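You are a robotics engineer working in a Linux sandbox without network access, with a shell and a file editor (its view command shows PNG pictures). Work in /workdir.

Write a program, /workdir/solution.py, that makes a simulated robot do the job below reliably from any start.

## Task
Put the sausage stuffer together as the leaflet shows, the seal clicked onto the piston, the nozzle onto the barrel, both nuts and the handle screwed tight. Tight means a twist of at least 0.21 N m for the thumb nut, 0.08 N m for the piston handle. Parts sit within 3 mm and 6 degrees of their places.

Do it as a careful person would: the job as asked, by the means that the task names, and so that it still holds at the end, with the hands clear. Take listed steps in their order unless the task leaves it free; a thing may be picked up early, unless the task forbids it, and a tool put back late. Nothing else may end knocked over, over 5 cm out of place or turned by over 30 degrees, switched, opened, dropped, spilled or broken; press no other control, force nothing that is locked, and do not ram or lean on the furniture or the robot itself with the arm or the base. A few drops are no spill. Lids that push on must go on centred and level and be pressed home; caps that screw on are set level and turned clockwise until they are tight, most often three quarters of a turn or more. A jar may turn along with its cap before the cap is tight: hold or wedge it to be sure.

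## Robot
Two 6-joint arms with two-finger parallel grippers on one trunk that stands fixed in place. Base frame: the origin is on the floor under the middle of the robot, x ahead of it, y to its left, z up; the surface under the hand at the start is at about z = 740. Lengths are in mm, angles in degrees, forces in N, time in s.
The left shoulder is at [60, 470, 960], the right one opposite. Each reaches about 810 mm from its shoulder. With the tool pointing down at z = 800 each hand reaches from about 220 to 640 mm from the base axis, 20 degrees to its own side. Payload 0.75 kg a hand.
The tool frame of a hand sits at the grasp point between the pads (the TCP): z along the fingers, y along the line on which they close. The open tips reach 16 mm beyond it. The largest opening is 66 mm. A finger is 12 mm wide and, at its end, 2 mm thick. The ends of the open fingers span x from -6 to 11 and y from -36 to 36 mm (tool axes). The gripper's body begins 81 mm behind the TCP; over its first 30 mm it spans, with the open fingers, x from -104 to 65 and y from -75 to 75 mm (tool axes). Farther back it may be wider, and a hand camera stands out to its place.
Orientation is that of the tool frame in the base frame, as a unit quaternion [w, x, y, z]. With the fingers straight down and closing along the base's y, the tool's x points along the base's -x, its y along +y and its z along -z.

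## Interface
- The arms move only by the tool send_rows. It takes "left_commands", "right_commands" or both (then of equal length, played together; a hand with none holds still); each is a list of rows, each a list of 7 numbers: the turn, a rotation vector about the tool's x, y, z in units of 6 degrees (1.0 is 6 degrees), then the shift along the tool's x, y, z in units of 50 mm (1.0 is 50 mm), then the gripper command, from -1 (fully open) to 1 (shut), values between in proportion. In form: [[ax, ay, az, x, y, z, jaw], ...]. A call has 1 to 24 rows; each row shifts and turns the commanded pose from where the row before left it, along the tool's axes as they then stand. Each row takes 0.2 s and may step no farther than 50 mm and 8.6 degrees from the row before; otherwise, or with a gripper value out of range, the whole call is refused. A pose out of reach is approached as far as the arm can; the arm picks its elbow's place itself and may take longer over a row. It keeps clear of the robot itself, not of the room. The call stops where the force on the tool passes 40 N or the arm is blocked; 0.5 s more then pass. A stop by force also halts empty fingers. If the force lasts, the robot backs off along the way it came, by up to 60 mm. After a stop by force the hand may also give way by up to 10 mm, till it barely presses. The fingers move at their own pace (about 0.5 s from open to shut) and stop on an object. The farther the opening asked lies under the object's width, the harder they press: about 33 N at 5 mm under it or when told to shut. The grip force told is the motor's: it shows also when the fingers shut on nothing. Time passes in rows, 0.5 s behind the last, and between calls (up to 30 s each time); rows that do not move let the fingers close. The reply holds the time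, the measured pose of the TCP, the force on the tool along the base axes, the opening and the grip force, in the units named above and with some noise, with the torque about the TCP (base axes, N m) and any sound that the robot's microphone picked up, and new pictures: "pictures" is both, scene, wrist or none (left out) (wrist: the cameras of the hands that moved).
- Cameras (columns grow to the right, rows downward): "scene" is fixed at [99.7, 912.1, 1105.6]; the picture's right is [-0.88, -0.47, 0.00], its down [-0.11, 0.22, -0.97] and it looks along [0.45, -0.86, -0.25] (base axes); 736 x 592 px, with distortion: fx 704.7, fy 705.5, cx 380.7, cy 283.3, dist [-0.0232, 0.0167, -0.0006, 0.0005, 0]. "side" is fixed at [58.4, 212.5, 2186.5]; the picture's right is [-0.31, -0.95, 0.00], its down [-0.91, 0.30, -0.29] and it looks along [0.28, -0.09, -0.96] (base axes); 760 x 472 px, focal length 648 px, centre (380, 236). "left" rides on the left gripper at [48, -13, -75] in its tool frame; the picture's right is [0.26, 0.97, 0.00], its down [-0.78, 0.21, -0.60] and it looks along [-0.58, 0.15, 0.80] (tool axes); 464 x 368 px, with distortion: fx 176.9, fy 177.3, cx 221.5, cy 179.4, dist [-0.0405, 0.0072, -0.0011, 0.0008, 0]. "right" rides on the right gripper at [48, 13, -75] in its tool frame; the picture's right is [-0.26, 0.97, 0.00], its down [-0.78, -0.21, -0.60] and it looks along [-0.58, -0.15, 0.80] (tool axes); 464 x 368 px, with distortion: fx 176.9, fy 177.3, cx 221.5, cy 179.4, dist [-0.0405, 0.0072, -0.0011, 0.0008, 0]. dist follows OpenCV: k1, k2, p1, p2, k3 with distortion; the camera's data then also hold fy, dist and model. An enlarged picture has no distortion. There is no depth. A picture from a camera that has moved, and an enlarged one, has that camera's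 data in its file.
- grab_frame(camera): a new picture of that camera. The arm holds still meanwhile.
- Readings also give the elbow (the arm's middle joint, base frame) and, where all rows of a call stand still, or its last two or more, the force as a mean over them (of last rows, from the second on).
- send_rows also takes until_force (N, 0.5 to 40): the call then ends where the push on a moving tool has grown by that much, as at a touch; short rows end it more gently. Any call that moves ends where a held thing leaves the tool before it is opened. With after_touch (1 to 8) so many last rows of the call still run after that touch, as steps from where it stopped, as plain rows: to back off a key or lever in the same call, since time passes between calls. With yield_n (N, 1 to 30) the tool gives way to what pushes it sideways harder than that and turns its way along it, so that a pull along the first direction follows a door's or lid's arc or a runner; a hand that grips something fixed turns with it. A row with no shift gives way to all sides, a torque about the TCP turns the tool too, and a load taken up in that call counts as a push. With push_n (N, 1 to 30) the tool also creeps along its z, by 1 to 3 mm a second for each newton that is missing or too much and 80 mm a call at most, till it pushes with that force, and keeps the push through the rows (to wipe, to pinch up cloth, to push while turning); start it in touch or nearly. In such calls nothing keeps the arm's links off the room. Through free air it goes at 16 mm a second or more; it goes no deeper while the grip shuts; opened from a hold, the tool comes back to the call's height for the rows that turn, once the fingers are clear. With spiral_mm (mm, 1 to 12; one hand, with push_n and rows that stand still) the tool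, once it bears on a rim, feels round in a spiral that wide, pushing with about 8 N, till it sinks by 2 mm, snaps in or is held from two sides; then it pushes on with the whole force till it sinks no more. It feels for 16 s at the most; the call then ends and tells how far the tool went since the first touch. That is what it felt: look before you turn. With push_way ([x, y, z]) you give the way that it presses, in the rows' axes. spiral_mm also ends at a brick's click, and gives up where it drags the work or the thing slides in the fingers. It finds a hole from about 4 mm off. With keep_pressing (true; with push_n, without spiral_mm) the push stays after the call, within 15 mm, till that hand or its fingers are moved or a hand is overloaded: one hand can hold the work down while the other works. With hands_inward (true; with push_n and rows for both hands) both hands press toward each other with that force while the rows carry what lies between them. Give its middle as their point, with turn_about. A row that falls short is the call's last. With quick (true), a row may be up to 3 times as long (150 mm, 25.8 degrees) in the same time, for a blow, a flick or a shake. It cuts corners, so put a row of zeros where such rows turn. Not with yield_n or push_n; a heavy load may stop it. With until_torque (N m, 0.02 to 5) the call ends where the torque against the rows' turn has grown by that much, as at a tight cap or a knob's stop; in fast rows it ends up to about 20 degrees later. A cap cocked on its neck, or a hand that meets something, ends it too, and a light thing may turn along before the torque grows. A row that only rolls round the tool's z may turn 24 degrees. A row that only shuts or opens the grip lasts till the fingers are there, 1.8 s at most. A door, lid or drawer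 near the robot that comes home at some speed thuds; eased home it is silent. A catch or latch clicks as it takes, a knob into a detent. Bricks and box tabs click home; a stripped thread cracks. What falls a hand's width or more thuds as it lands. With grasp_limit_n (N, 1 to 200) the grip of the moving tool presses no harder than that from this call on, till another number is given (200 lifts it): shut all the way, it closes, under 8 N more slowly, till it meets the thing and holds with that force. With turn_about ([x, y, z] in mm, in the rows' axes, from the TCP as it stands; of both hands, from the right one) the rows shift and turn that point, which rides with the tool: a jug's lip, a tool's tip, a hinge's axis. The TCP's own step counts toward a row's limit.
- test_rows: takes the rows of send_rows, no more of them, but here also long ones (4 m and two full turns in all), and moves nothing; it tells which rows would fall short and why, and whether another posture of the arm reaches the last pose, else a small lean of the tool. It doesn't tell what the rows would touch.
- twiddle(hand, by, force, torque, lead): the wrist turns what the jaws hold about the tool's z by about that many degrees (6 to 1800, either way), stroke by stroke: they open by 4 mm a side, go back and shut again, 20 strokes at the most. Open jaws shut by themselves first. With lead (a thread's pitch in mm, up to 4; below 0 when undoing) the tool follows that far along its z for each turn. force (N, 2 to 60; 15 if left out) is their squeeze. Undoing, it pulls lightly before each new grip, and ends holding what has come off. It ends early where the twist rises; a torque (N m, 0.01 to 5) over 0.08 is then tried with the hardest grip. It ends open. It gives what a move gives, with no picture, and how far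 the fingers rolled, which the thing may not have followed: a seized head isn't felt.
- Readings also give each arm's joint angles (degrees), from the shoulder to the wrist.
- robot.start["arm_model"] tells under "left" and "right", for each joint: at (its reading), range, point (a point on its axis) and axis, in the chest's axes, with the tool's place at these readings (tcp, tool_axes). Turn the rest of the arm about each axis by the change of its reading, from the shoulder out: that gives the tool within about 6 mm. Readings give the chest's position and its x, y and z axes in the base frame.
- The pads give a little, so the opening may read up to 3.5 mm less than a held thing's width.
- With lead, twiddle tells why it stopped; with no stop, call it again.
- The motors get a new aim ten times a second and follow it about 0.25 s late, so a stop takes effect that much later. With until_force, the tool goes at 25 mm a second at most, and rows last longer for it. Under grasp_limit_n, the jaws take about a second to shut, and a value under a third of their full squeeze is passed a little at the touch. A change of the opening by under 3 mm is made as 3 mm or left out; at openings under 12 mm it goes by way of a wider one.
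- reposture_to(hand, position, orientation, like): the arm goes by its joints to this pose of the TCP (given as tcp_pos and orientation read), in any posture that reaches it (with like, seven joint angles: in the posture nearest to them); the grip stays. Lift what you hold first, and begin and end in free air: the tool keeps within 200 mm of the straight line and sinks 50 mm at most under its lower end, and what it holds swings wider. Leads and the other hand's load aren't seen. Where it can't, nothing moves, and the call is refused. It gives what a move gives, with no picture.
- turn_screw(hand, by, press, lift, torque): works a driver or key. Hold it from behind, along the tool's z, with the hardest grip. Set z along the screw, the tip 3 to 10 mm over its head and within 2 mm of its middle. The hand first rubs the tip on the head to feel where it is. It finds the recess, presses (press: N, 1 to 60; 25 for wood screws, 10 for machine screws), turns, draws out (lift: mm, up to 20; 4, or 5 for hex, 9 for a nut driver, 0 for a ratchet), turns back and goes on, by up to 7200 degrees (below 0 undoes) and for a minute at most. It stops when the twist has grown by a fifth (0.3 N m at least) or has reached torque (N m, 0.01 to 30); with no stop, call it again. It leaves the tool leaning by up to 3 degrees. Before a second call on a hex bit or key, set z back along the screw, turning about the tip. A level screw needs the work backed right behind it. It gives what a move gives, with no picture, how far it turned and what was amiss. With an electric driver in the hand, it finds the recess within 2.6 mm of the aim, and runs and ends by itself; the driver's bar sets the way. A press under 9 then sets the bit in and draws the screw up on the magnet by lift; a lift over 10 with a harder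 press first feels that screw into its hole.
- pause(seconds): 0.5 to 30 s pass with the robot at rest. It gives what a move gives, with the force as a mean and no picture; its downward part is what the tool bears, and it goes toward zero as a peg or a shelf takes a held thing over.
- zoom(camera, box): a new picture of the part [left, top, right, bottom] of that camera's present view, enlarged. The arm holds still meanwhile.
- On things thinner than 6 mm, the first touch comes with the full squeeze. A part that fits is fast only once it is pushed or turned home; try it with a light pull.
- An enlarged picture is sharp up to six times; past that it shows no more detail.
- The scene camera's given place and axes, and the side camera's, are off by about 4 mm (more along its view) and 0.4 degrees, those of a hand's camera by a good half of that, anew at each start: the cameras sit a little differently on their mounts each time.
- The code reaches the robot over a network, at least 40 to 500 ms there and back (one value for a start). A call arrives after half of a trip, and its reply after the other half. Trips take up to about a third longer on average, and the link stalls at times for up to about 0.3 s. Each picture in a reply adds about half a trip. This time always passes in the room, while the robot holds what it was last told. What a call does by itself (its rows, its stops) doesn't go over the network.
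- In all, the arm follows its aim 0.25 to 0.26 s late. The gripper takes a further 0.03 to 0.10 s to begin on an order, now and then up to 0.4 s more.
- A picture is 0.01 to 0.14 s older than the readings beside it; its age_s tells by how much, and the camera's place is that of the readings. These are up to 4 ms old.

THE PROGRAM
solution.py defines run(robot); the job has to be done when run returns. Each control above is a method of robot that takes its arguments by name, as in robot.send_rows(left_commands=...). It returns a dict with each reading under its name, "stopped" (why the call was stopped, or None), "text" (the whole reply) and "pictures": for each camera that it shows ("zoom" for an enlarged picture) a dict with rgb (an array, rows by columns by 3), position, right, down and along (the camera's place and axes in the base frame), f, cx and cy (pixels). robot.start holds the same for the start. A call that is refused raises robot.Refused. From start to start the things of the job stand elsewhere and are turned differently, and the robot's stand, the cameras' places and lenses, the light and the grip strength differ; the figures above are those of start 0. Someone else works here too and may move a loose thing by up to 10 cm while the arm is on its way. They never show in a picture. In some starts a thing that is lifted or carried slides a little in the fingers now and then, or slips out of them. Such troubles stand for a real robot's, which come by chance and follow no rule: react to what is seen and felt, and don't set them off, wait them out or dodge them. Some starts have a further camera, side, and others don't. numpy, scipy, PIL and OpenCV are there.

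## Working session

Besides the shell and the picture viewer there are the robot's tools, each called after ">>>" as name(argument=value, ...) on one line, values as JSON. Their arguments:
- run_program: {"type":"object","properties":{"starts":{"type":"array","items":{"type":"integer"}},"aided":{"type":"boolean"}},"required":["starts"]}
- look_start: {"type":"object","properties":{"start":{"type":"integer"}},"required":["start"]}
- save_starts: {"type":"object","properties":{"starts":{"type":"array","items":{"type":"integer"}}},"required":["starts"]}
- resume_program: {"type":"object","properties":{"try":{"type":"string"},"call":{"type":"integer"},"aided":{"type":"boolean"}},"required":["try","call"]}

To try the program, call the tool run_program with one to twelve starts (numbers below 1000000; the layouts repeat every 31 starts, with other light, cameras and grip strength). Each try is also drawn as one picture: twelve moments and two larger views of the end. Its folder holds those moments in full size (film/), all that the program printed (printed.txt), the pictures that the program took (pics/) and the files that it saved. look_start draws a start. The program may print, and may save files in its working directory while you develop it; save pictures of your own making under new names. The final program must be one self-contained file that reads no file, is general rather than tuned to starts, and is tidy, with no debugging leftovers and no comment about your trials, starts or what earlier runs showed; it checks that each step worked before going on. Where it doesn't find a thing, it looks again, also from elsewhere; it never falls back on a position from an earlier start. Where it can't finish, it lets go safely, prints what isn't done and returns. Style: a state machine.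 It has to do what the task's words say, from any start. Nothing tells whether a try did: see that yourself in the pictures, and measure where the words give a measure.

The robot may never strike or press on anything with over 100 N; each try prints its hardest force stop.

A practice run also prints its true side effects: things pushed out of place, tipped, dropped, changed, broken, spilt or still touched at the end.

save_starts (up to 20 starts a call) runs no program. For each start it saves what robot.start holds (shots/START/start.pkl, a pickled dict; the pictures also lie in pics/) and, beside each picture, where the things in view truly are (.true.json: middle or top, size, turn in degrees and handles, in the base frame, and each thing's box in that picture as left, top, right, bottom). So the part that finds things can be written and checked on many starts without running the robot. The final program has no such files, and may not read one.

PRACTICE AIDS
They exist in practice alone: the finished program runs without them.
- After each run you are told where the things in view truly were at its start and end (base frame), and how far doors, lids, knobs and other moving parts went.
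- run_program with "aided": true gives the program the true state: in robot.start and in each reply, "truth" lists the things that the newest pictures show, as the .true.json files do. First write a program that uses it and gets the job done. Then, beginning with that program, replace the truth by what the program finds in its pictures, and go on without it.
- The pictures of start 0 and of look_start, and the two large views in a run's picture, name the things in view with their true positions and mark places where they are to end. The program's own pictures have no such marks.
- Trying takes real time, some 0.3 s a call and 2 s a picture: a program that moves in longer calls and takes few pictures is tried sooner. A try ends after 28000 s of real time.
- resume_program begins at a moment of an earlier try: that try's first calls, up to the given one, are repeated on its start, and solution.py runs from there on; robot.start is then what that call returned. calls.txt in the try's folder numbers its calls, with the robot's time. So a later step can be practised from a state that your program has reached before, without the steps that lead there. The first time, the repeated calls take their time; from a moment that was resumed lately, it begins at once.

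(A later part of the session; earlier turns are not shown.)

View /workdir/v/a.png

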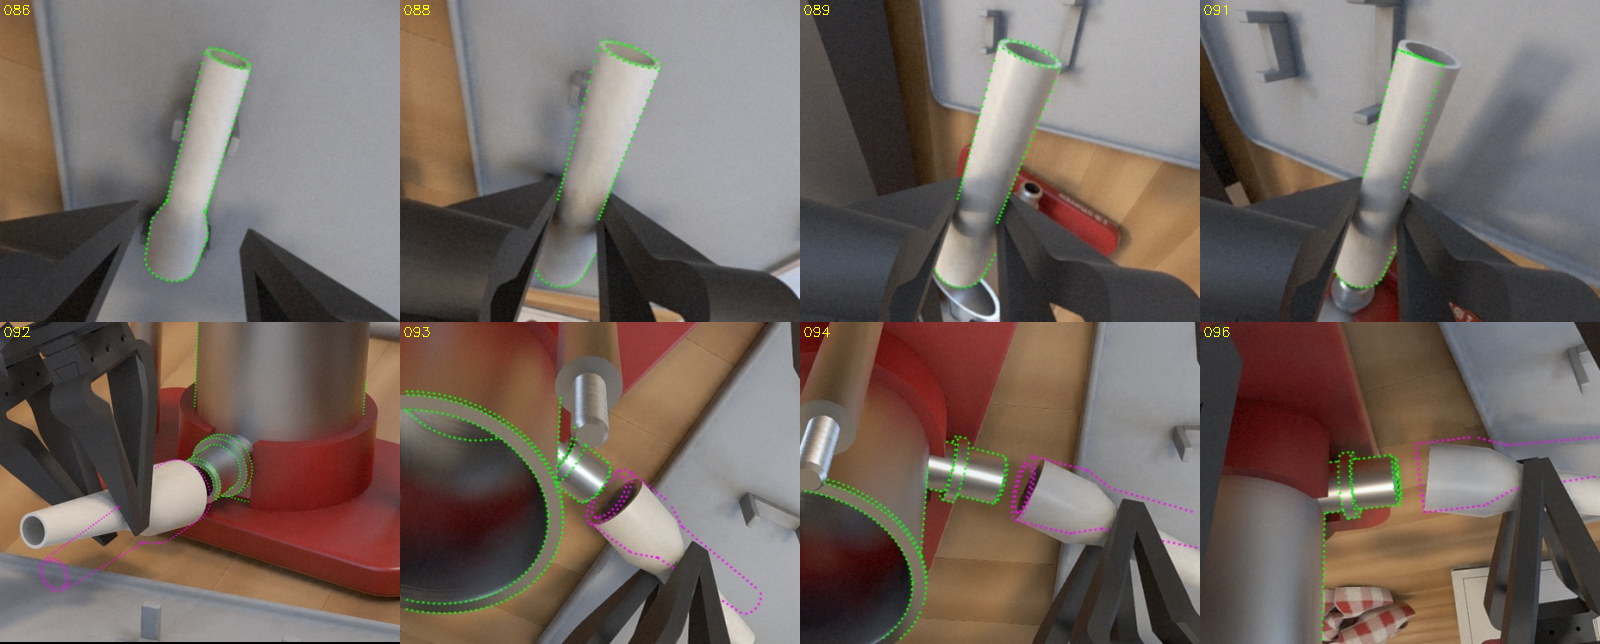

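```bash
cd /workdir && ls && wc -l src/*.py && grep -n "def measure" -A70 src/fitting.py | head -200
```

```text
all.txt
both.sh
build.py
calfit.pkl
dev_solution.py
e1.py
e2.py
e3.py
e4.py
e5.py
e6.py
ed.py
final.py
k1.py
lay.py
layouts.pkl
m.sh
mont.py
o2.py
offline.py
ov
pics
rep.sh
runs
shots
solution.py
src
src_033
src_035
src_038
src_039
src_040
src_041
src_042
src_044
src_old
start0
t1.py
t10.py
t11.py
t12.py
t13.py
t14.py
t15.py
t16.py
t17.py
t18.py
t19.py
t2.py
t20.py
t21.py
t22.py
t23.py
t24.py
t25.py
t26.py
t27.py
t28.py
t3.py
t30.py
t31.py
t32.py
t33.py
t34.py
t35.py
t36.py
t37.py
t4.py
t5.py
t6.py
t7.py
t8.py
t9.py
v
   230 src/arm.py
    66 src/dev.py
   162 src/drag.py
   194 src/find.py
   224 src/fitting.py
   157 src/hands.py
   174 src/harness.py
   396 src/job.py
   205 src/kin.py
   115 src/parts.py
    49 src/parts0.py
   268 src/plan.py
   198 src/rig.py
   175 src/room.py
   101 src/route.py
   235 src/see.py
   123 src/see0.py
   103 src/shapes.py
   225 src/world.py
  3400 total
70:    def measure(self, height, precision):
71-        self.world.loosen(self.name, 0.4 * np.array(CREPT), self.world.pivot(self.name))
72-        near = ball(self.place(height)[:3, 3], self.joint.span)
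73-        if not self.hands.measure(self.name, self.joint.target, np.eye(4), precision, near, self.hands.free_hands()):
74-            raise Trouble(f"the {self.name} and the {self.joint.target} can't be seen together")
75-
76-    def line_up(self, gate, precision=None):
77-        """Bring the part, by sight, exactly before the place where it meets its target."""
78-        for gap_left in (10, 5):
79-            self.arm.glide(self.tool(gate + gap_left))
80-            self.measure(gate, precision or self.joint.precision)
81-        self.arm.settle(self.tool(gate + 3), 0.6, self.world.relative(self.name, self.hand)[0][:3, 3], self.inward)
82-
83-    def push(self, height, force=0.0, down=0.0):
84-        return self.arm.push(self.tool(height), force * self.inward - down * UP, step=5)
85-
86-    def enter(self, gate, precision=None):
87-        """Line the part up and slip it past the place where it may hang."""
88-        for attempt in range(4):
89-            self.line_up(gate, precision)
90-            self.push(gate - 6, 2)
91-            if self.height > gate - 3:
92-                self.push(gate - 6, 6)
93-            if self.height > gate - 3 and attempt:
94-                way = self.arm.pose[:3, :3].T @ self.inward
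95-                self.arm.play([self.arm.aim], push_n=6, spiral_mm=3, push_way=[float(x) for x in way])
96-            if self.height <= gate - 3:
97-                self.hands.check_load(self.hand)
98-                if self.height <= gate - 2:
99-                    return
100-            self.arm.push(self.tool(gate + 6))
101-            self.hands.check_load(self.hand)
102-        raise Trouble(f"the {self.name} won't go onto the {self.joint.target}")
103-
104-    def sink(self, force):
105-        """Lower the part onto its seat, and see that it is there."""
106-        for harder in (1, 2.5):
107-            self.push(-1, harder * force)
108-            self.hands.check_load(self.hand)
109-            if self.height < 2.5:
110-                self.arm.push(self.arm.pose)
111-                return
112-        self.arm.push(self.tool(self.joint.entry + 6))
113-        raise Trouble(f"the {self.name} stops short of its seat")
114-
115-    def start_thread(self):
116-        """Set a threaded part on its stud and give it the first turn, about the stud's axis."""
117-        caught = SCREWS[kind_of(self.name)].caught
118-        self.line_up(self.joint.entry)
119-        self.push(caught, 3)
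120-        angle, path = 0, [self.arm.q]
121-        while angle < 280 and -SIDE[self.hand] * path[-1][5] < WRIST_RANGE - 14:
122-            angle += 7
123-            try:
124-                path.append(self.arm.solve(self.tool(caught, -angle), path[-1]))
125-            except NoWay:
126-                break
127-        self.arm.follow(self.arm.claim(path), [3 * self.inward] * len(path))
128-        self.arm.push(self.arm.pose)
129-
130-
131-class Screwing:
132-    """Turns a nut or the handle that sits on its stud down until it is tight."""
133-
134-    def __init__(self, hands, hand, name):
135-        self.hands, self.world, self.hand, self.arm, self.name = hands, hands.world, hand, hands.arms[hand], name
136-        self.joint, self.screw = JOINTS[kind_of(name)], SCREWS[kind_of(name)]
137-        self.seat = nearest_seat(self.world, name)[:3, 3]
138-
139-    @property
140-    def height(self):
```

```bash
cd /workdir && grep -n "def check_load" -A70 src/hands.py; grep -n "SLID" src/*.py
```

```text
83:    def check_load(self, hand):
84-        """See how the held part sits in the fingers now."""
85-        world, name = self.world, self.arms[hand].holding
86-        world.loosen(name, CREPT, world.pivot(name))
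87-        if not self.look(hand, [name], slack=SLID):
88-            world.loosen(name, SLID, world.pivot(name))
89-            if not self.measure(name, hand, np.eye(4), (1.5, 1.5, 1.5, 9, 9, 9), free=self.free_hands(), slack=SLID):
90-                raise Trouble(f"the {name} can't be seen in the hand")
91-
92-    def let_go(self, hand, parent, widest=22.0):
93-        """Open the fingers as far as there is room for; the part now rests on `parent`."""
94-        arm = self.arms[hand]
95-        name, arm.holding = arm.holding, None
96-        self.world.attach(name, parent)
97-        room = Room(self.world, hand, table_weight=0)
98-        widths = [min(arm.opening + more, WIDEST) for more in (8, 12, 17, 22) if more <= widest]
99-        arm.jaws(max(widths, key=lambda width: room.clearance(arm.q, width) + 0.05 * width))
100-
101-    def put_down(self, hand, spot):
102-        """Set the held part down at a pose on the table or a tray."""
103-        world, arm, name = self.world, self.arms[hand], self.arms[hand].holding
104-
105-        def tool(rise):
106-            return shift(z=rise) @ spot @ inv(world.relative(name, hand)[0])
107-
108-        self.go(hand, tool(30))
109-        self.check_load(hand)
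110-        arm.glide(tool(6))
111-        arm.settle(tool(5), 1.5)
112-        arm.push(tool(-2), -2 * UP)
113-        arm.push(arm.pose)
114-        self.let_go(hand, None)
115-        self.withdraw(hand)
116-        world.put(name, spot, EXACT)
117-        world.loosen(name, (3, 3, 0.3, 0.5, 0.5, 5), world.pivot(name))
118-        if not self.look(hand, [name], slack=SHOVED):
119-            raise Trouble(f"the {name} did not stay where it was put")
120-
121-    def put_away(self, hand):
122-        """Set the held part down at any free place, if it can be, at one that it can be fitted from."""
123-        name, planner = self.arms[hand].holding, Planner(self.world)
124-        spots = planner.spots(name, any_way_up=True)
125-        extra = np.minimum(planner.prospects(name, spots)[0], 10) + 5 * np.array([rank(T) for T in spots])
126-        extra += np.linalg.norm(spots[:, :3, 3] - self.arms[hand].pose[:3, 3], axis=1) / 200
127-        way = planner.onward(hand, np.stack([shift(z=30) @ spots, spots], 1), extra=extra)
128-        if way is None:
129-            raise NoWay(f"there is no place to put the {name} down")
130-        self.put_down(hand, way[-1])
131-
132-    def relay(self, name, move):
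133-        self.take(name, move)
134-        self.put_down(move.hand, move.way[-1])
135-
136-    def drag(self, drag):
137-        """Draw the base along by one of its posts."""
138-        world, hand, arm = self.world, drag.move.hand, self.arms[drag.move.hand]
139-        planned, post = world.pose("base"), shift(y=drag.post)
140-        self.reach_for("base", drag.move)
141-        start, held = world.pose("base"), inv(world.pose("base")) @ arm.pose
142-        way = start @ inv(planned) @ drag.move.way
143-        course, path, pulls = (way[-1] @ post - start @ post)[:3, 3], [], []
144-        for a, b in zip([start, *way], way):
145-            path += [arm.solve(blend(a, b, s) @ held, path[-1] if path else None) for s in (0.5, 1)]
146-            pulls += [b[:3, :3] @ (DRAG_FORCES * unit(DRAG_FORCES * (course @ b[:3, :3]))) + DRAG_LIFT * UP] * 2
147-        arm.follow(path[:1] * 3 + path, [share * pulls[0] for share in (0.3, 0.6, 0.9)] + pulls)
148-        arm.push(arm.pose)
149-        reached = arm.pose @ inv(held)
150-        middle = apply(reached, post[:3, 3])
151-        world.put("base", shift(middle[0], middle[1], TABLE) @ rz(yaw_of(reached)) @ inv(post), EXACT)
152-        world.loosen("base", (3, 3, 0.2, 0.2, 0.2, 3 + len(way)), post)
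153-        arm.jaws(drag.move.grasp.opening)
src/hands.py:87:        if not self.look(hand, [name], slack=SLID):
src/hands.py:88:            world.loosen(name, SLID, world.pivot(name))
src/hands.py:89:            if not self.measure(name, hand, np.eye(4), (1.5, 1.5, 1.5, 9, 9, 9), free=self.free_hands(), slack=SLID):
src/rig.py:8:CREPT, SLID = (0.8, 0.2, 0.8, 0.7, 2, 0.7), (5, 0.5, 5, 3, 12, 3)
```

```bash
cd /workdir && cat src/rig.py src/hands.py
```

```text
from arm import *

# ----------------------------------------------------------------- looking

CLOSE_SLANTS = ((12, 35), (30, 15), (55, 0), (75, -15))
# How a part may have moved unseen, a little and at the most: on the table, and between the pads.
NUDGED, SHOVED = (3, 3, 0.2, 0.2, 0.2, 2), (8, 8, 0.3, 0.3, 0.3, 8)
CREPT, SLID = (0.8, 0.2, 0.8, 0.7, 2, 0.7), (5, 0.5, 5, 3, 12, 3)
# For parts that may have turned about their axis unseen: the score under which that is tried, and the turns.
SPINS = {"piston": (0.72, (15, 30, 45)), "nut": (0.55, (20, 40)), "handle": (0.55, range(15, 180, 15))}
# For parts that look much the same from all sides: the radius within which nothing tells which way they face.
PLAIN = {"base": 0, "barrel": 44}


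def lens_pixels(lens, points):
    """Where points before a camera appear in its own picture; not a number outside its view."""
    xy = points[:, :2] / np.maximum(points[:, 2:], 1e-3)
    square = (xy ** 2).sum(1, keepdims=True)
    k1, k2 = lens.get("dist", (0, 0))[:2]
    uv = [lens["cx"], lens["cy"]] + lens["f"] * xy * (1 + k1 * square + k2 * square ** 2)
    inside = (points[:, 2] > 10) & (square[:, 0] < 3.5) & (uv >= 0).all(1) & (uv <= lens["size"]).all(1)
    return np.where(inside[:, None], uv, np.nan)


def ball(middle, radius):
    return middle + radius * unit(np.indices((3, 3, 3)).reshape(3, -1).T - 0.999)


class Rig:
    """The robot with its two arms, its cameras and the world model."""

    def __init__(self, robot):
        self.robot, self.world, self.reply = robot, World(), robot.start
        self.arms = {hand: Arm(self, hand) for hand in SIDE}
        self.lenses, self.snaps = {}, 0
        for name, data in robot.start["pictures"].items():
            self.lenses[name] = {**data, "rgb": None, "size": np.array(data["rgb"].shape[1::-1])}
            if name not in SIDE:
                self.world.put(name + " camera", camera_frame(data), (4, 4, 8, 0.4, 0.4, 0.4))

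    def call(self, control, **arguments):
        self.reply = getattr(self.robot, control)(**arguments)
        for arm in self.arms.values():
            arm.note(self.reply)
        self.snaps += any("heard" in line and "snap" in line for line in self.reply["text"].splitlines())
        return self.reply

    def park(self, hand):
        if not self.arms[hand].is_parked:
            self.go(hand, HOME[hand])

    def go(self, hand, goal, opening=None):
        """Travel to a pose, with the other arm out of the way if need be."""
        try:
            self.arms[hand].travel(goal, opening)
        except NoWay:
            if not self.arms[OTHER[hand]].make_way():
                raise
            self.arms[hand].travel(goal, opening)

    def points(self, name):
        if name in SIDE:
            tips = FINGER_POINTS[FINGER_POINTS[:, 2] > -36] + [0, self.world.openings[name] / 2, 0]
            return apply(self.world.pose(name), np.r_[tips, tips * [1, -1, 1]])
        return apply(self.world.pose(name), PART_POINTS[kind_of(name)])

    def frame_box(self, camera, points, margin=8.0):
        """The part of a camera's view that shows the points, or None if it shows none."""
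        lens = self.lenses[camera]
        uv = lens_pixels(lens, apply(inv(self.world.pose(camera + " camera")), points))
        if np.isnan(uv).all():
            return None
        low, high, size = np.nanmin(uv, 0) - margin, np.nanmax(uv, 0) + margin, lens["size"]
        half = size / 2 * np.clip(((high - low) / size).max(), 1 / 6, 1)
        middle = np.clip((low + high) / 2, half, size - half)
        return [int(round(x)) for x in (*(middle - half), *(middle + half))]

    def zoom(self, camera, box=None):
        box = box or [0, 0, *map(int, self.lenses[camera]["size"])]
        picture = Picture(self.robot.zoom(camera=camera, box=box)["pictures"]["zoom"])
        if camera in SIDE:
            self.arms[camera].note_picture(picture)
        return picture

    def read(self, picture, camera, names, slack=None):
        """Fit things to a picture, and take in those that agree with it. The first may have moved by `slack`,
        and any that fits poorly may have been turned or nudged."""
        world, eye, seen = self.world, camera + " camera", {}

        def refit(worlds, least):
            better, other = max(((other.fit(picture, eye, name), other) for other in worlds),
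                                key=lambda pair: pair[0].score * pair[0].convincing)
            if not better.convincing or better.score < least:
                return fit
            world.P, world.locals = other.P, other.locals
            return better

        for name in names:
            fit, (poor, spins) = world.fit(picture, eye, name), SPINS.get(kind_of(name), (-1, ()))
            if slack and name == names[0]:
                fit = refit([world.loosened(name, slack)], (fit.score + 0.08) * fit.convincing)
            if fit.count and fit.score < poor and (name == "piston" or world.footing(name) == "base"):
                fit = refit([world.spun(name, angle) for angle in spins], max(fit.score + 0.15, 0.6))
            if fit.count and name == "barrel" and not is_mounted(world, name):
                angle = facing(picture, world.meshes(name), fit.pose, world.screens(eye, name), PLAIN[name])
                if angle is not None and abs(wrap(angle)) > 5:
                    fit = refit([world.loosened(name, slack or EXACT).spun(name, angle)], fit.score)
            if fit.count and fit.score < 0.65 and world.footing(name):
                fit = refit([world.loosened(world.footing(name), NUDGED)], max(fit.score + 0.15, 0.68))
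            if fit.convincing:
                world.accept(eye, name, fit)
                seen[name] = fit
        return seen

    def look(self, camera, names, points=None, slack=None):
        """Take an enlarged picture of things (or of given points on them) and correct the model by it."""
        points = np.concatenate([self.points(name) for name in names]) if points is None else points
        world = self.world.loosened(names[0], slack) if slack else self.world
        T, covariance, _ = world.expect(names[0], camera + " camera")
        middle = apply(inv(world.pose(names[0])), points.mean(0))
        A = carry(frame(middle))[:3]
        blur = math.sqrt(np.trace(A @ covariance @ A.T)) / max(np.linalg.norm(apply(T, middle)), 50)
        box = self.frame_box(camera, points, 6 + (1.2 if slack else 2) * blur * self.lenses[camera]["f"])
        return {} if box is None else self.read(self.zoom(camera, box), camera, names, slack)

    def visible(self, camera, points, through=None):
        """Which of the points a camera has in view, if it could see `through` one part."""
        X = apply(inv(self.world.pose(camera + " camera")), points)
        shown = ~np.isnan(lens_pixels(self.lenses[camera], X)[:, 0])
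        for mesh, T in self.world.screens(camera + " camera", through):
            shown[shown] = ~mesh.hides(inv(T)[:3, 3], apply(inv(T), X[shown]))
        return shown

    def foresee(self, camera, names, points, watch, unseen):
        """The variance of `watch` (rows over the state) that a look would leave, and a cost for what stays unseen."""
        world, lens, P, cost = self.world, self.lenses[camera], self.world.P, 3.0 * len(unseen)
        box = self.frame_box(camera, points)
        if box is not None:
            scale = lens["size"][0] / (box[2] - box[0])
            view = Lens(lens["f"] * scale, (np.array([lens["cx"], lens["cy"]]) - box[:2]) * scale, lens["size"])
            for name in names:
                T, J = world.relative(name, camera + " camera")
                outline = Outline(view, world.meshes(name), T, world.screens(camera + " camera", name), spacing=12)
                if len(outline) >= 10:
                    G = outline.project(T)[2]
                    H, noise = G.T @ G, world.expect(name, camera + " camera")[2]
                    P = P - P @ J.T @ np.linalg.inv(np.eye(6) + H @ (J @ P @ J.T + noise)) @ H @ J @ P
                    cost -= 3.0 * (name in unseen) * min(len(outline) / 30, 1)
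        return cost + np.einsum("ij,jk,ik->", watch, P, watch)

    def rate_views(self, hand, poses, judge, most):
        """Some clear ones among poses of a hand, each with what `judge` says while the model has the hand there."""
        arm, room = self.arms[hand], Room(self.world, hand)
        kept, options = self.world.joints[hand], []
        for T in RANDOM.permutation(poses):
            q = self.world.postures(hand, T)
            if (len(options) < most and np.isfinite(strain(q))
                    and room.clearance(q, arm.opening, arm.load, T=T, enough=20) > 20):
                self.world.joints[hand] = q
                options.append((judge(), hand, T))
        self.world.joints[hand] = kept
        return options

    def measure(self, name, other, pivot, needed, points=None, free=(), looks=5, slack=None):
        """Look from the most telling sides until two things have been seen and one is known against the other
        within `needed` (at `pivot`). The hands `free` may move for it. Returns whether both were seen."""
        world, seen, tried = self.world, set(), []
        names = [n for n in (other, name) if n not in SIDE and n is not None]
        points = np.concatenate([self.points(n) for n in names]) if points is None else points
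        cameras = [camera for camera in self.lenses if camera != "side"]
        for _ in range(looks):
            if seen == set(names) and (world.doubt(name, other, pivot) < needed).all():
                break
            watch = carry(pivot) @ world.relative(name, other)[1] / np.array(needed)[:, None]
            unseen = set(names) - seen
            options = [(self.foresee(camera, names, points, watch, unseen), camera, None) for camera in cameras]
            if not options or min(options)[0] > 1.5:
                for hand in free:
                    for ranges in ((160, 230, 320), (420, 520)):
                        poses = [T for T in viewpoints(hand, points.mean(0), ranges, CLOSE_SLANTS)
                                 if all(gap(T, old)[0] > 50 for old in tried)]
                        views = self.rate_views(
                            hand, poses, lambda: 1.3 * self.foresee(hand, names, points, watch, unseen), 15)
                        options += views
                        if len(views) > 2:
                            break
            if not options:
                break
            _, camera, T = min(options, key=lambda option: option[0])
            if T is not None:
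                tried.append(T)
                try:
                    self.arms[camera].travel(T)
                except NoWay:
                    continue
            cameras = [c for c in cameras if c != camera]
            seen |= set(self.look(camera, names, points, None if names[0] in seen else slack))
        return seen == set(names)
from find import *

# ---------------------------------------------------- taking and letting go

HARDEST = 200
# The pull on a post that moves the base, across and along the line of the posts, and the lift that eases it (N).
DRAG_FORCES, DRAG_LIFT = np.array([9.0, 15.0, 1.0]), 6.0


class Hands(Finder):
    """Taking, carrying and putting down."""

    def holder(self, name):
        return next((hand for hand, arm in self.arms.items() if arm.holding == name), None)

    def free_hands(self):
        return [hand for hand, arm in self.arms.items() if arm.is_free]

    def go_near(self, hand, goals, opening=None):
        """Travel to the first of some poses that is in reach and clear, or else to the last."""
        arm, room = self.arms[hand], Room(self.world, hand, other_arm=False)
        for T in goals[:-1]:
            q = self.world.postures(hand, T)
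            if strain(q) < 12 and room.clearance(q, opening or arm.opening, arm.load, T=T) > 6:
                return self.go(hand, T, opening)
        return self.go(hand, goals[-1], opening)

    def withdraw(self, hand, distance=50.0, up=False):
        """Move straight out of a tight place by the clearest way: along the fingers if need be, or upwards."""
        arm, room, options = self.arms[hand], Room(self.world, hand), []
        back, inward = -arm.pose[:3, 2], heading(bearing(shoulder(hand) - arm.pose[:3, 3]))
        ways = [UP, UP + back, back] if up else [back, UP + back, UP]
        for k, way in enumerate([*ways, UP + 0.4 * inward, UP + inward]):
            try:
                path = arm.line(frame(distance * unit(way)) @ arm.pose, 10)
            except NoWay:
                continue
            options.append((k - sum(min(room.clearance(q, arm.opening, arm.load), 3) for q in path), k, path))
        if not options or not arm.follow(arm.claim(min(options)[2])):
            raise Trouble(f"the {hand} hand can't draw back")

    def reach_for(self, name, move):
        """Close the fingers on a part, with looks at it on the way."""
        world, hand, grasp, arm = self.world, move.hand, move.grasp, self.arms[move.hand]

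        def tool(back):
            return world.pose(name) @ grasp.pose @ shift(z=-back)

        def watch(slack):
            if not self.look(hand, [name], slack=slack):
                raise Trouble(f"the {name} is not where it was")

        if OTHER[hand] in self.free_hands():
            self.park(OTHER[hand])
        self.go_near(hand, [tool(110), tool(80), tool(BACK_OFF)], grasp.opening)
        watch(SHOVED)
        if not Planner(world).take(name, [grasp], [hand]):
            raise NoWay(f"the {name} can't be taken as planned")
        self.go(hand, tool(BACK_OFF))
        watch(SHOVED)
        arm.glide(tool(28))
        arm.settle(tool(28), 1.5)
        watch(None)
        arm.glide(tool(0), 7)
        arm.settle(tool(0), 0.8)
        arm.grip(HARDEST)
        if abs(arm.opening - grasp.width + 1) > 4 or arm.opening < grasp.width / 2:
            arm.jaws(grasp.opening)
            raise Trouble(f"the fingers did not close on the {name}", (hand, tool(0)))

    def take(self, name, move, lift=40):
        """Pick a part up."""
        world, hand, arm = self.world, move.hand, self.arms[move.hand]
        self.reach_for(name, move)
        held = world.relative(name, hand)[0]
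        world.put(name, shift(y=-(held @ move.grasp.pose)[1, 3]) @ held, EXACT, hand)
        world.loosen(name, (1.2, 0.8, 1.2, 3, 3, 3), world.pivot(name))
        arm.holding, arm.held_width = name, arm.opening
        if lift:
            self.withdraw(hand, lift, up=True)
        self.check_load(hand)

    def check_load(self, hand):
        """See how the held part sits in the fingers now."""
        world, name = self.world, self.arms[hand].holding
        world.loosen(name, CREPT, world.pivot(name))
        if not self.look(hand, [name], slack=SLID):
            world.loosen(name, SLID, world.pivot(name))
            if not self.measure(name, hand, np.eye(4), (1.5, 1.5, 1.5, 9, 9, 9), free=self.free_hands(), slack=SLID):
                raise Trouble(f"the {name} can't be seen in the hand")

    def let_go(self, hand, parent, widest=22.0):
        """Open the fingers as far as there is room for; the part now rests on `parent`."""
        arm = self.arms[hand]
        name, arm.holding = arm.holding, None
        self.world.attach(name, parent)
        room = Room(self.world, hand, table_weight=0)
        widths = [min(arm.opening + more, WIDEST) for more in (8, 12, 17, 22) if more <= widest]
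        arm.jaws(max(widths, key=lambda width: room.clearance(arm.q, width) + 0.05 * width))

    def put_down(self, hand, spot):
        """Set the held part down at a pose on the table or a tray."""
        world, arm, name = self.world, self.arms[hand], self.arms[hand].holding

        def tool(rise):
            return shift(z=rise) @ spot @ inv(world.relative(name, hand)[0])

        self.go(hand, tool(30))
        self.check_load(hand)
        arm.glide(tool(6))
        arm.settle(tool(5), 1.5)
        arm.push(tool(-2), -2 * UP)
        arm.push(arm.pose)
        self.let_go(hand, None)
        self.withdraw(hand)
        world.put(name, spot, EXACT)
        world.loosen(name, (3, 3, 0.3, 0.5, 0.5, 5), world.pivot(name))
        if not self.look(hand, [name], slack=SHOVED):
            raise Trouble(f"the {name} did not stay where it was put")

    def put_away(self, hand):
        """Set the held part down at any free place, if it can be, at one that it can be fitted from."""
        name, planner = self.arms[hand].holding, Planner(self.world)
        spots = planner.spots(name, any_way_up=True)
        extra = np.minimum(planner.prospects(name, spots)[0], 10) + 5 * np.array([rank(T) for T in spots])
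        extra += np.linalg.norm(spots[:, :3, 3] - self.arms[hand].pose[:3, 3], axis=1) / 200
        way = planner.onward(hand, np.stack([shift(z=30) @ spots, spots], 1), extra=extra)
        if way is None:
            raise NoWay(f"there is no place to put the {name} down")
        self.put_down(hand, way[-1])

    def relay(self, name, move):
        self.take(name, move)
        self.put_down(move.hand, move.way[-1])

    def drag(self, drag):
        """Draw the base along by one of its posts."""
        world, hand, arm = self.world, drag.move.hand, self.arms[drag.move.hand]
        planned, post = world.pose("base"), shift(y=drag.post)
        self.reach_for("base", drag.move)
        start, held = world.pose("base"), inv(world.pose("base")) @ arm.pose
        way = start @ inv(planned) @ drag.move.way
        course, path, pulls = (way[-1] @ post - start @ post)[:3, 3], [], []
        for a, b in zip([start, *way], way):
            path += [arm.solve(blend(a, b, s) @ held, path[-1] if path else None) for s in (0.5, 1)]
            pulls += [b[:3, :3] @ (DRAG_FORCES * unit(DRAG_FORCES * (course @ b[:3, :3]))) + DRAG_LIFT * UP] * 2
        arm.follow(path[:1] * 3 + path, [share * pulls[0] for share in (0.3, 0.6, 0.9)] + pulls)
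        arm.push(arm.pose)
        reached = arm.pose @ inv(held)
        middle = apply(reached, post[:3, 3])
        world.put("base", shift(middle[0], middle[1], TABLE) @ rz(yaw_of(reached)) @ inv(post), EXACT)
        world.loosen("base", (3, 3, 0.2, 0.2, 0.2, 3 + len(way)), post)
        arm.jaws(drag.move.grasp.opening)
        self.look("scene", ["base"])
        self.withdraw(hand, 65)
        if not self.measure("base", hand, np.eye(4), (1.5, 1.5, 1.5, 1, 1, 0.7), free=[hand]):
            raise Trouble("the base is not where it was drawn to")
```

```bash
cd /workdir && cat src/fitting.py | sed -n 1,70p; sed -n 131,224p src/fitting.py
```

```text
from hands import *

# ------------------------------------------------------ fitting and screwing

Screw = namedtuple("Screw", "landmark caught grip period rise opening squeeze press snug tight")
# The part that it is seen against, the height at which its thread has caught, the TCP's height over the thread's
# mouth, the turn between two grips, how far the fingers rise to turn back, their opening, their squeeze and push (N),
# the growth in twist that ends a stroke, and the twist to read when tight, the wrist's friction included (N m).
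SCREWS = {"nut": Screw("base", 6, 22, 60, 0, 44, 15, 0, 0.15, 0.45),
          "handle": Screw("bridge", 3.5, 24, 180, 26, 46, HARDEST, 10, 0.1, 0.24)}
PITCH, WRIST_RANGE = 1.25, 158.0


def nearest_seat(world, name):
    T = world.relative(name, JOINTS[kind_of(name)].target)[0]
    return min(JOINTS[kind_of(name)].seats, key=lambda seat: np.linalg.norm(untwist(inv(seat) @ T)))


def misfit(world, name):
    """How far a part is out of its nearest seat and beside it (mm), and how much askew (degrees)."""
    joint, seat = JOINTS[kind_of(name)], nearest_seat(world, name)
    T = world.relative(name, joint.target)[0]
    off, askew = (T - seat)[:3, 3], untwist(inv(seat) @ T)[3:][np.array(joint.precision[3:]) < 90]
    return off @ joint.out, np.linalg.norm(cross(off, joint.out)), np.linalg.norm(askew)


def is_within(world, name, distance):
    """Whether a part is in line with its seat, and no farther out of it than that."""
    out, beside, askew = misfit(world, name)
    return -6 < out < distance and beside < 6 and askew < 7


class Insertion:
    """A held part on its way into a seat. Heights are distances out of the seat."""

    def __init__(self, hands, hand, seat):
        self.hands, self.world, self.hand, self.arm, self.seat = hands, hands.world, hand, hands.arms[hand], seat
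        self.name = self.arm.holding
        self.joint = JOINTS[kind_of(self.name)]
        self.facing = yaw_of(self.world.pose(self.joint.target))

    def place(self, height):
        """Where the part is to be. How the piston is found to be turned doesn't matter for what goes onto it."""
        T = self.world.pose(self.joint.target)
        if self.joint.target == "piston":
            T = T @ rz(self.facing - yaw_of(T))
        return T @ frame(height * self.joint.out) @ self.seat

    def tool(self, height, spin=0.0):
        return self.place(height) @ rz(spin) @ inv(self.world.relative(self.name, self.hand)[0])

    @property
    def height(self):
        return (self.world.relative(self.name, self.joint.target)[0] - self.seat)[:3, 3] @ self.joint.out

    @property
    def inward(self):
        return -self.world.pose(self.joint.target)[:3, :3] @ self.joint.out

    def arrive(self):
        """Carry the part to just outside its seat, and make sure on the way that the target is still there."""
        hands, hover = self.hands, self.joint.entry + HOVER
        hands.go_near(self.hand, [shift(z=rise) @ self.tool(hover) for rise in (110, 70, 35, 0)])
        hands.check_load(self.hand)
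        if not hands.measure(self.joint.target, self.hand, np.eye(4), (4, 4, 4, 9, 9, 99), free=hands.free_hands()):
            raise Trouble(f"the {self.joint.target} is not where it was")
        hands.go(self.hand, self.tool(hover))
        hands.check_load(self.hand)

    def measure(self, height, precision):
class Screwing:
    """Turns a nut or the handle that sits on its stud down until it is tight."""

    def __init__(self, hands, hand, name):
        self.hands, self.world, self.hand, self.arm, self.name = hands, hands.world, hand, hands.arms[hand], name
        self.joint, self.screw = JOINTS[kind_of(name)], SCREWS[kind_of(name)]
        self.seat = nearest_seat(self.world, name)[:3, 3]

    @property
    def height(self):
        return self.world.locals[self.name][2, 3] - self.seat[2]

    @property
    def wound(self):
        """The wrist's angle, growing clockwise."""
        return -SIDE[self.hand] * self.arm.q[5]

    def upright(self, rise=0.0):
        """The tool as it is turned now, but squarely over the part."""
        T = self.world.pose(self.name)
        return frame(T[:3, 3] + (self.screw.grip + rise) * UP, swing(self.arm.pose[:3, 2], -UP) @ self.arm.pose[:3, :3])

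    def advance(self, angle):
        """Take in that the part has been turned on by an angle."""
        height = max(self.height - angle * PITCH / 360, -0.5)
        T = frame(self.seat + height * UP) @ rz(yaw_of(self.world.locals[self.name]) - angle)
        self.world.put(self.name, T, (0.6, 0.6, 0.8, 1.2, 1.2, 6), self.joint.target)

    def look(self):
        near = ball(self.world.pose(self.name)[:3, 3], 1.3 * self.joint.span)
        if not self.hands.measure(self.name, self.screw.landmark, np.eye(4), (0.8, 0.8, 0.7, 9, 9, 3), near,
                                  self.hands.free_hands()):
            raise Trouble(f"the {self.name} is not on its stud")

    def regrip(self, start, force):
        """Turn the open hand back to about the wrist's angle `start` and grip the part squarely."""
        arm, screw = self.arm, self.screw
        if screw.rise:
            arm.glide(self.upright(screw.rise))
        square = yaw_of(self.upright()) - yaw_of(self.world.pose(self.name) @ GRASPS[kind_of(self.name)][0].pose)
        arm.roll(start - self.wound + (square - start + self.wound) % screw.period)
        self.look()
        square = yaw_of(self.upright()) - yaw_of(self.world.pose(self.name) @ GRASPS[kind_of(self.name)][0].pose)
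        goal = self.upright() @ rz((square + screw.period / 2) % screw.period - screw.period / 2)
        arm.glide(goal)
        arm.settle(goal, 1.0, loose=UP)
        arm.grip(force)
        if abs(arm.opening - GRASPS[kind_of(self.name)][0].width) > 5:
            arm.jaws(screw.opening)
            raise Trouble(f"the fingers did not close on the {self.name}")

    def stroke(self, turning, press):
        """Press, turn by the given function, and let go. Returns what the function does."""
        arm, before = self.arm, self.wound
        if press:
            arm.push(arm.pose, -press * UP)
        result = turning()
        angle = self.wound - before
        arm.push(arm.pose)
        arm.jaws(self.screw.opening)
        self.advance(angle)
        return result

    def run_down(self):
        """Turn the part lightly until it bears on its seat."""
        jams, low = 0, 0
        for _ in range(int(3600 / max(self.screw.period, 250 - 70 * bool(self.screw.rise))) + 4):
            self.regrip(-WRIST_RANGE, self.screw.squeeze)
            press = max(self.screw.press * (self.height < 2), 3 * (self.height > self.screw.caught))
            low += self.height < 0.3
            free = self.stroke(lambda: self.arm.roll(WRIST_RANGE - self.wound, until_torque=self.screw.snug), press)
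            jams += not free
            if (not free and self.height < 1.5) or low > 3:
                return
            if jams > 4:
                break
        raise Trouble(f"the {self.name} does not run down its thread")

    def wrench(self):
        """Turn in small steps until the twist that is read says tight."""
        twists = [0.0]
        while len(twists) < 25 and min(twists[-2:]) < self.screw.tight:
            self.arm.roll(2.5 if twists[-1] > 0.6 * self.screw.tight else 6)
            twists.append(self.arm.torque[2])
        return min(twists[-2:]) >= self.screw.tight

    def tighten(self):
        for _ in range(3):
            self.regrip(-120, HARDEST)
            if self.stroke(self.wrench, 2 * self.screw.press):
                self.hands.withdraw(self.hand)
                self.look()
                return
        raise Trouble(f"the {self.name} does not get tight")
```

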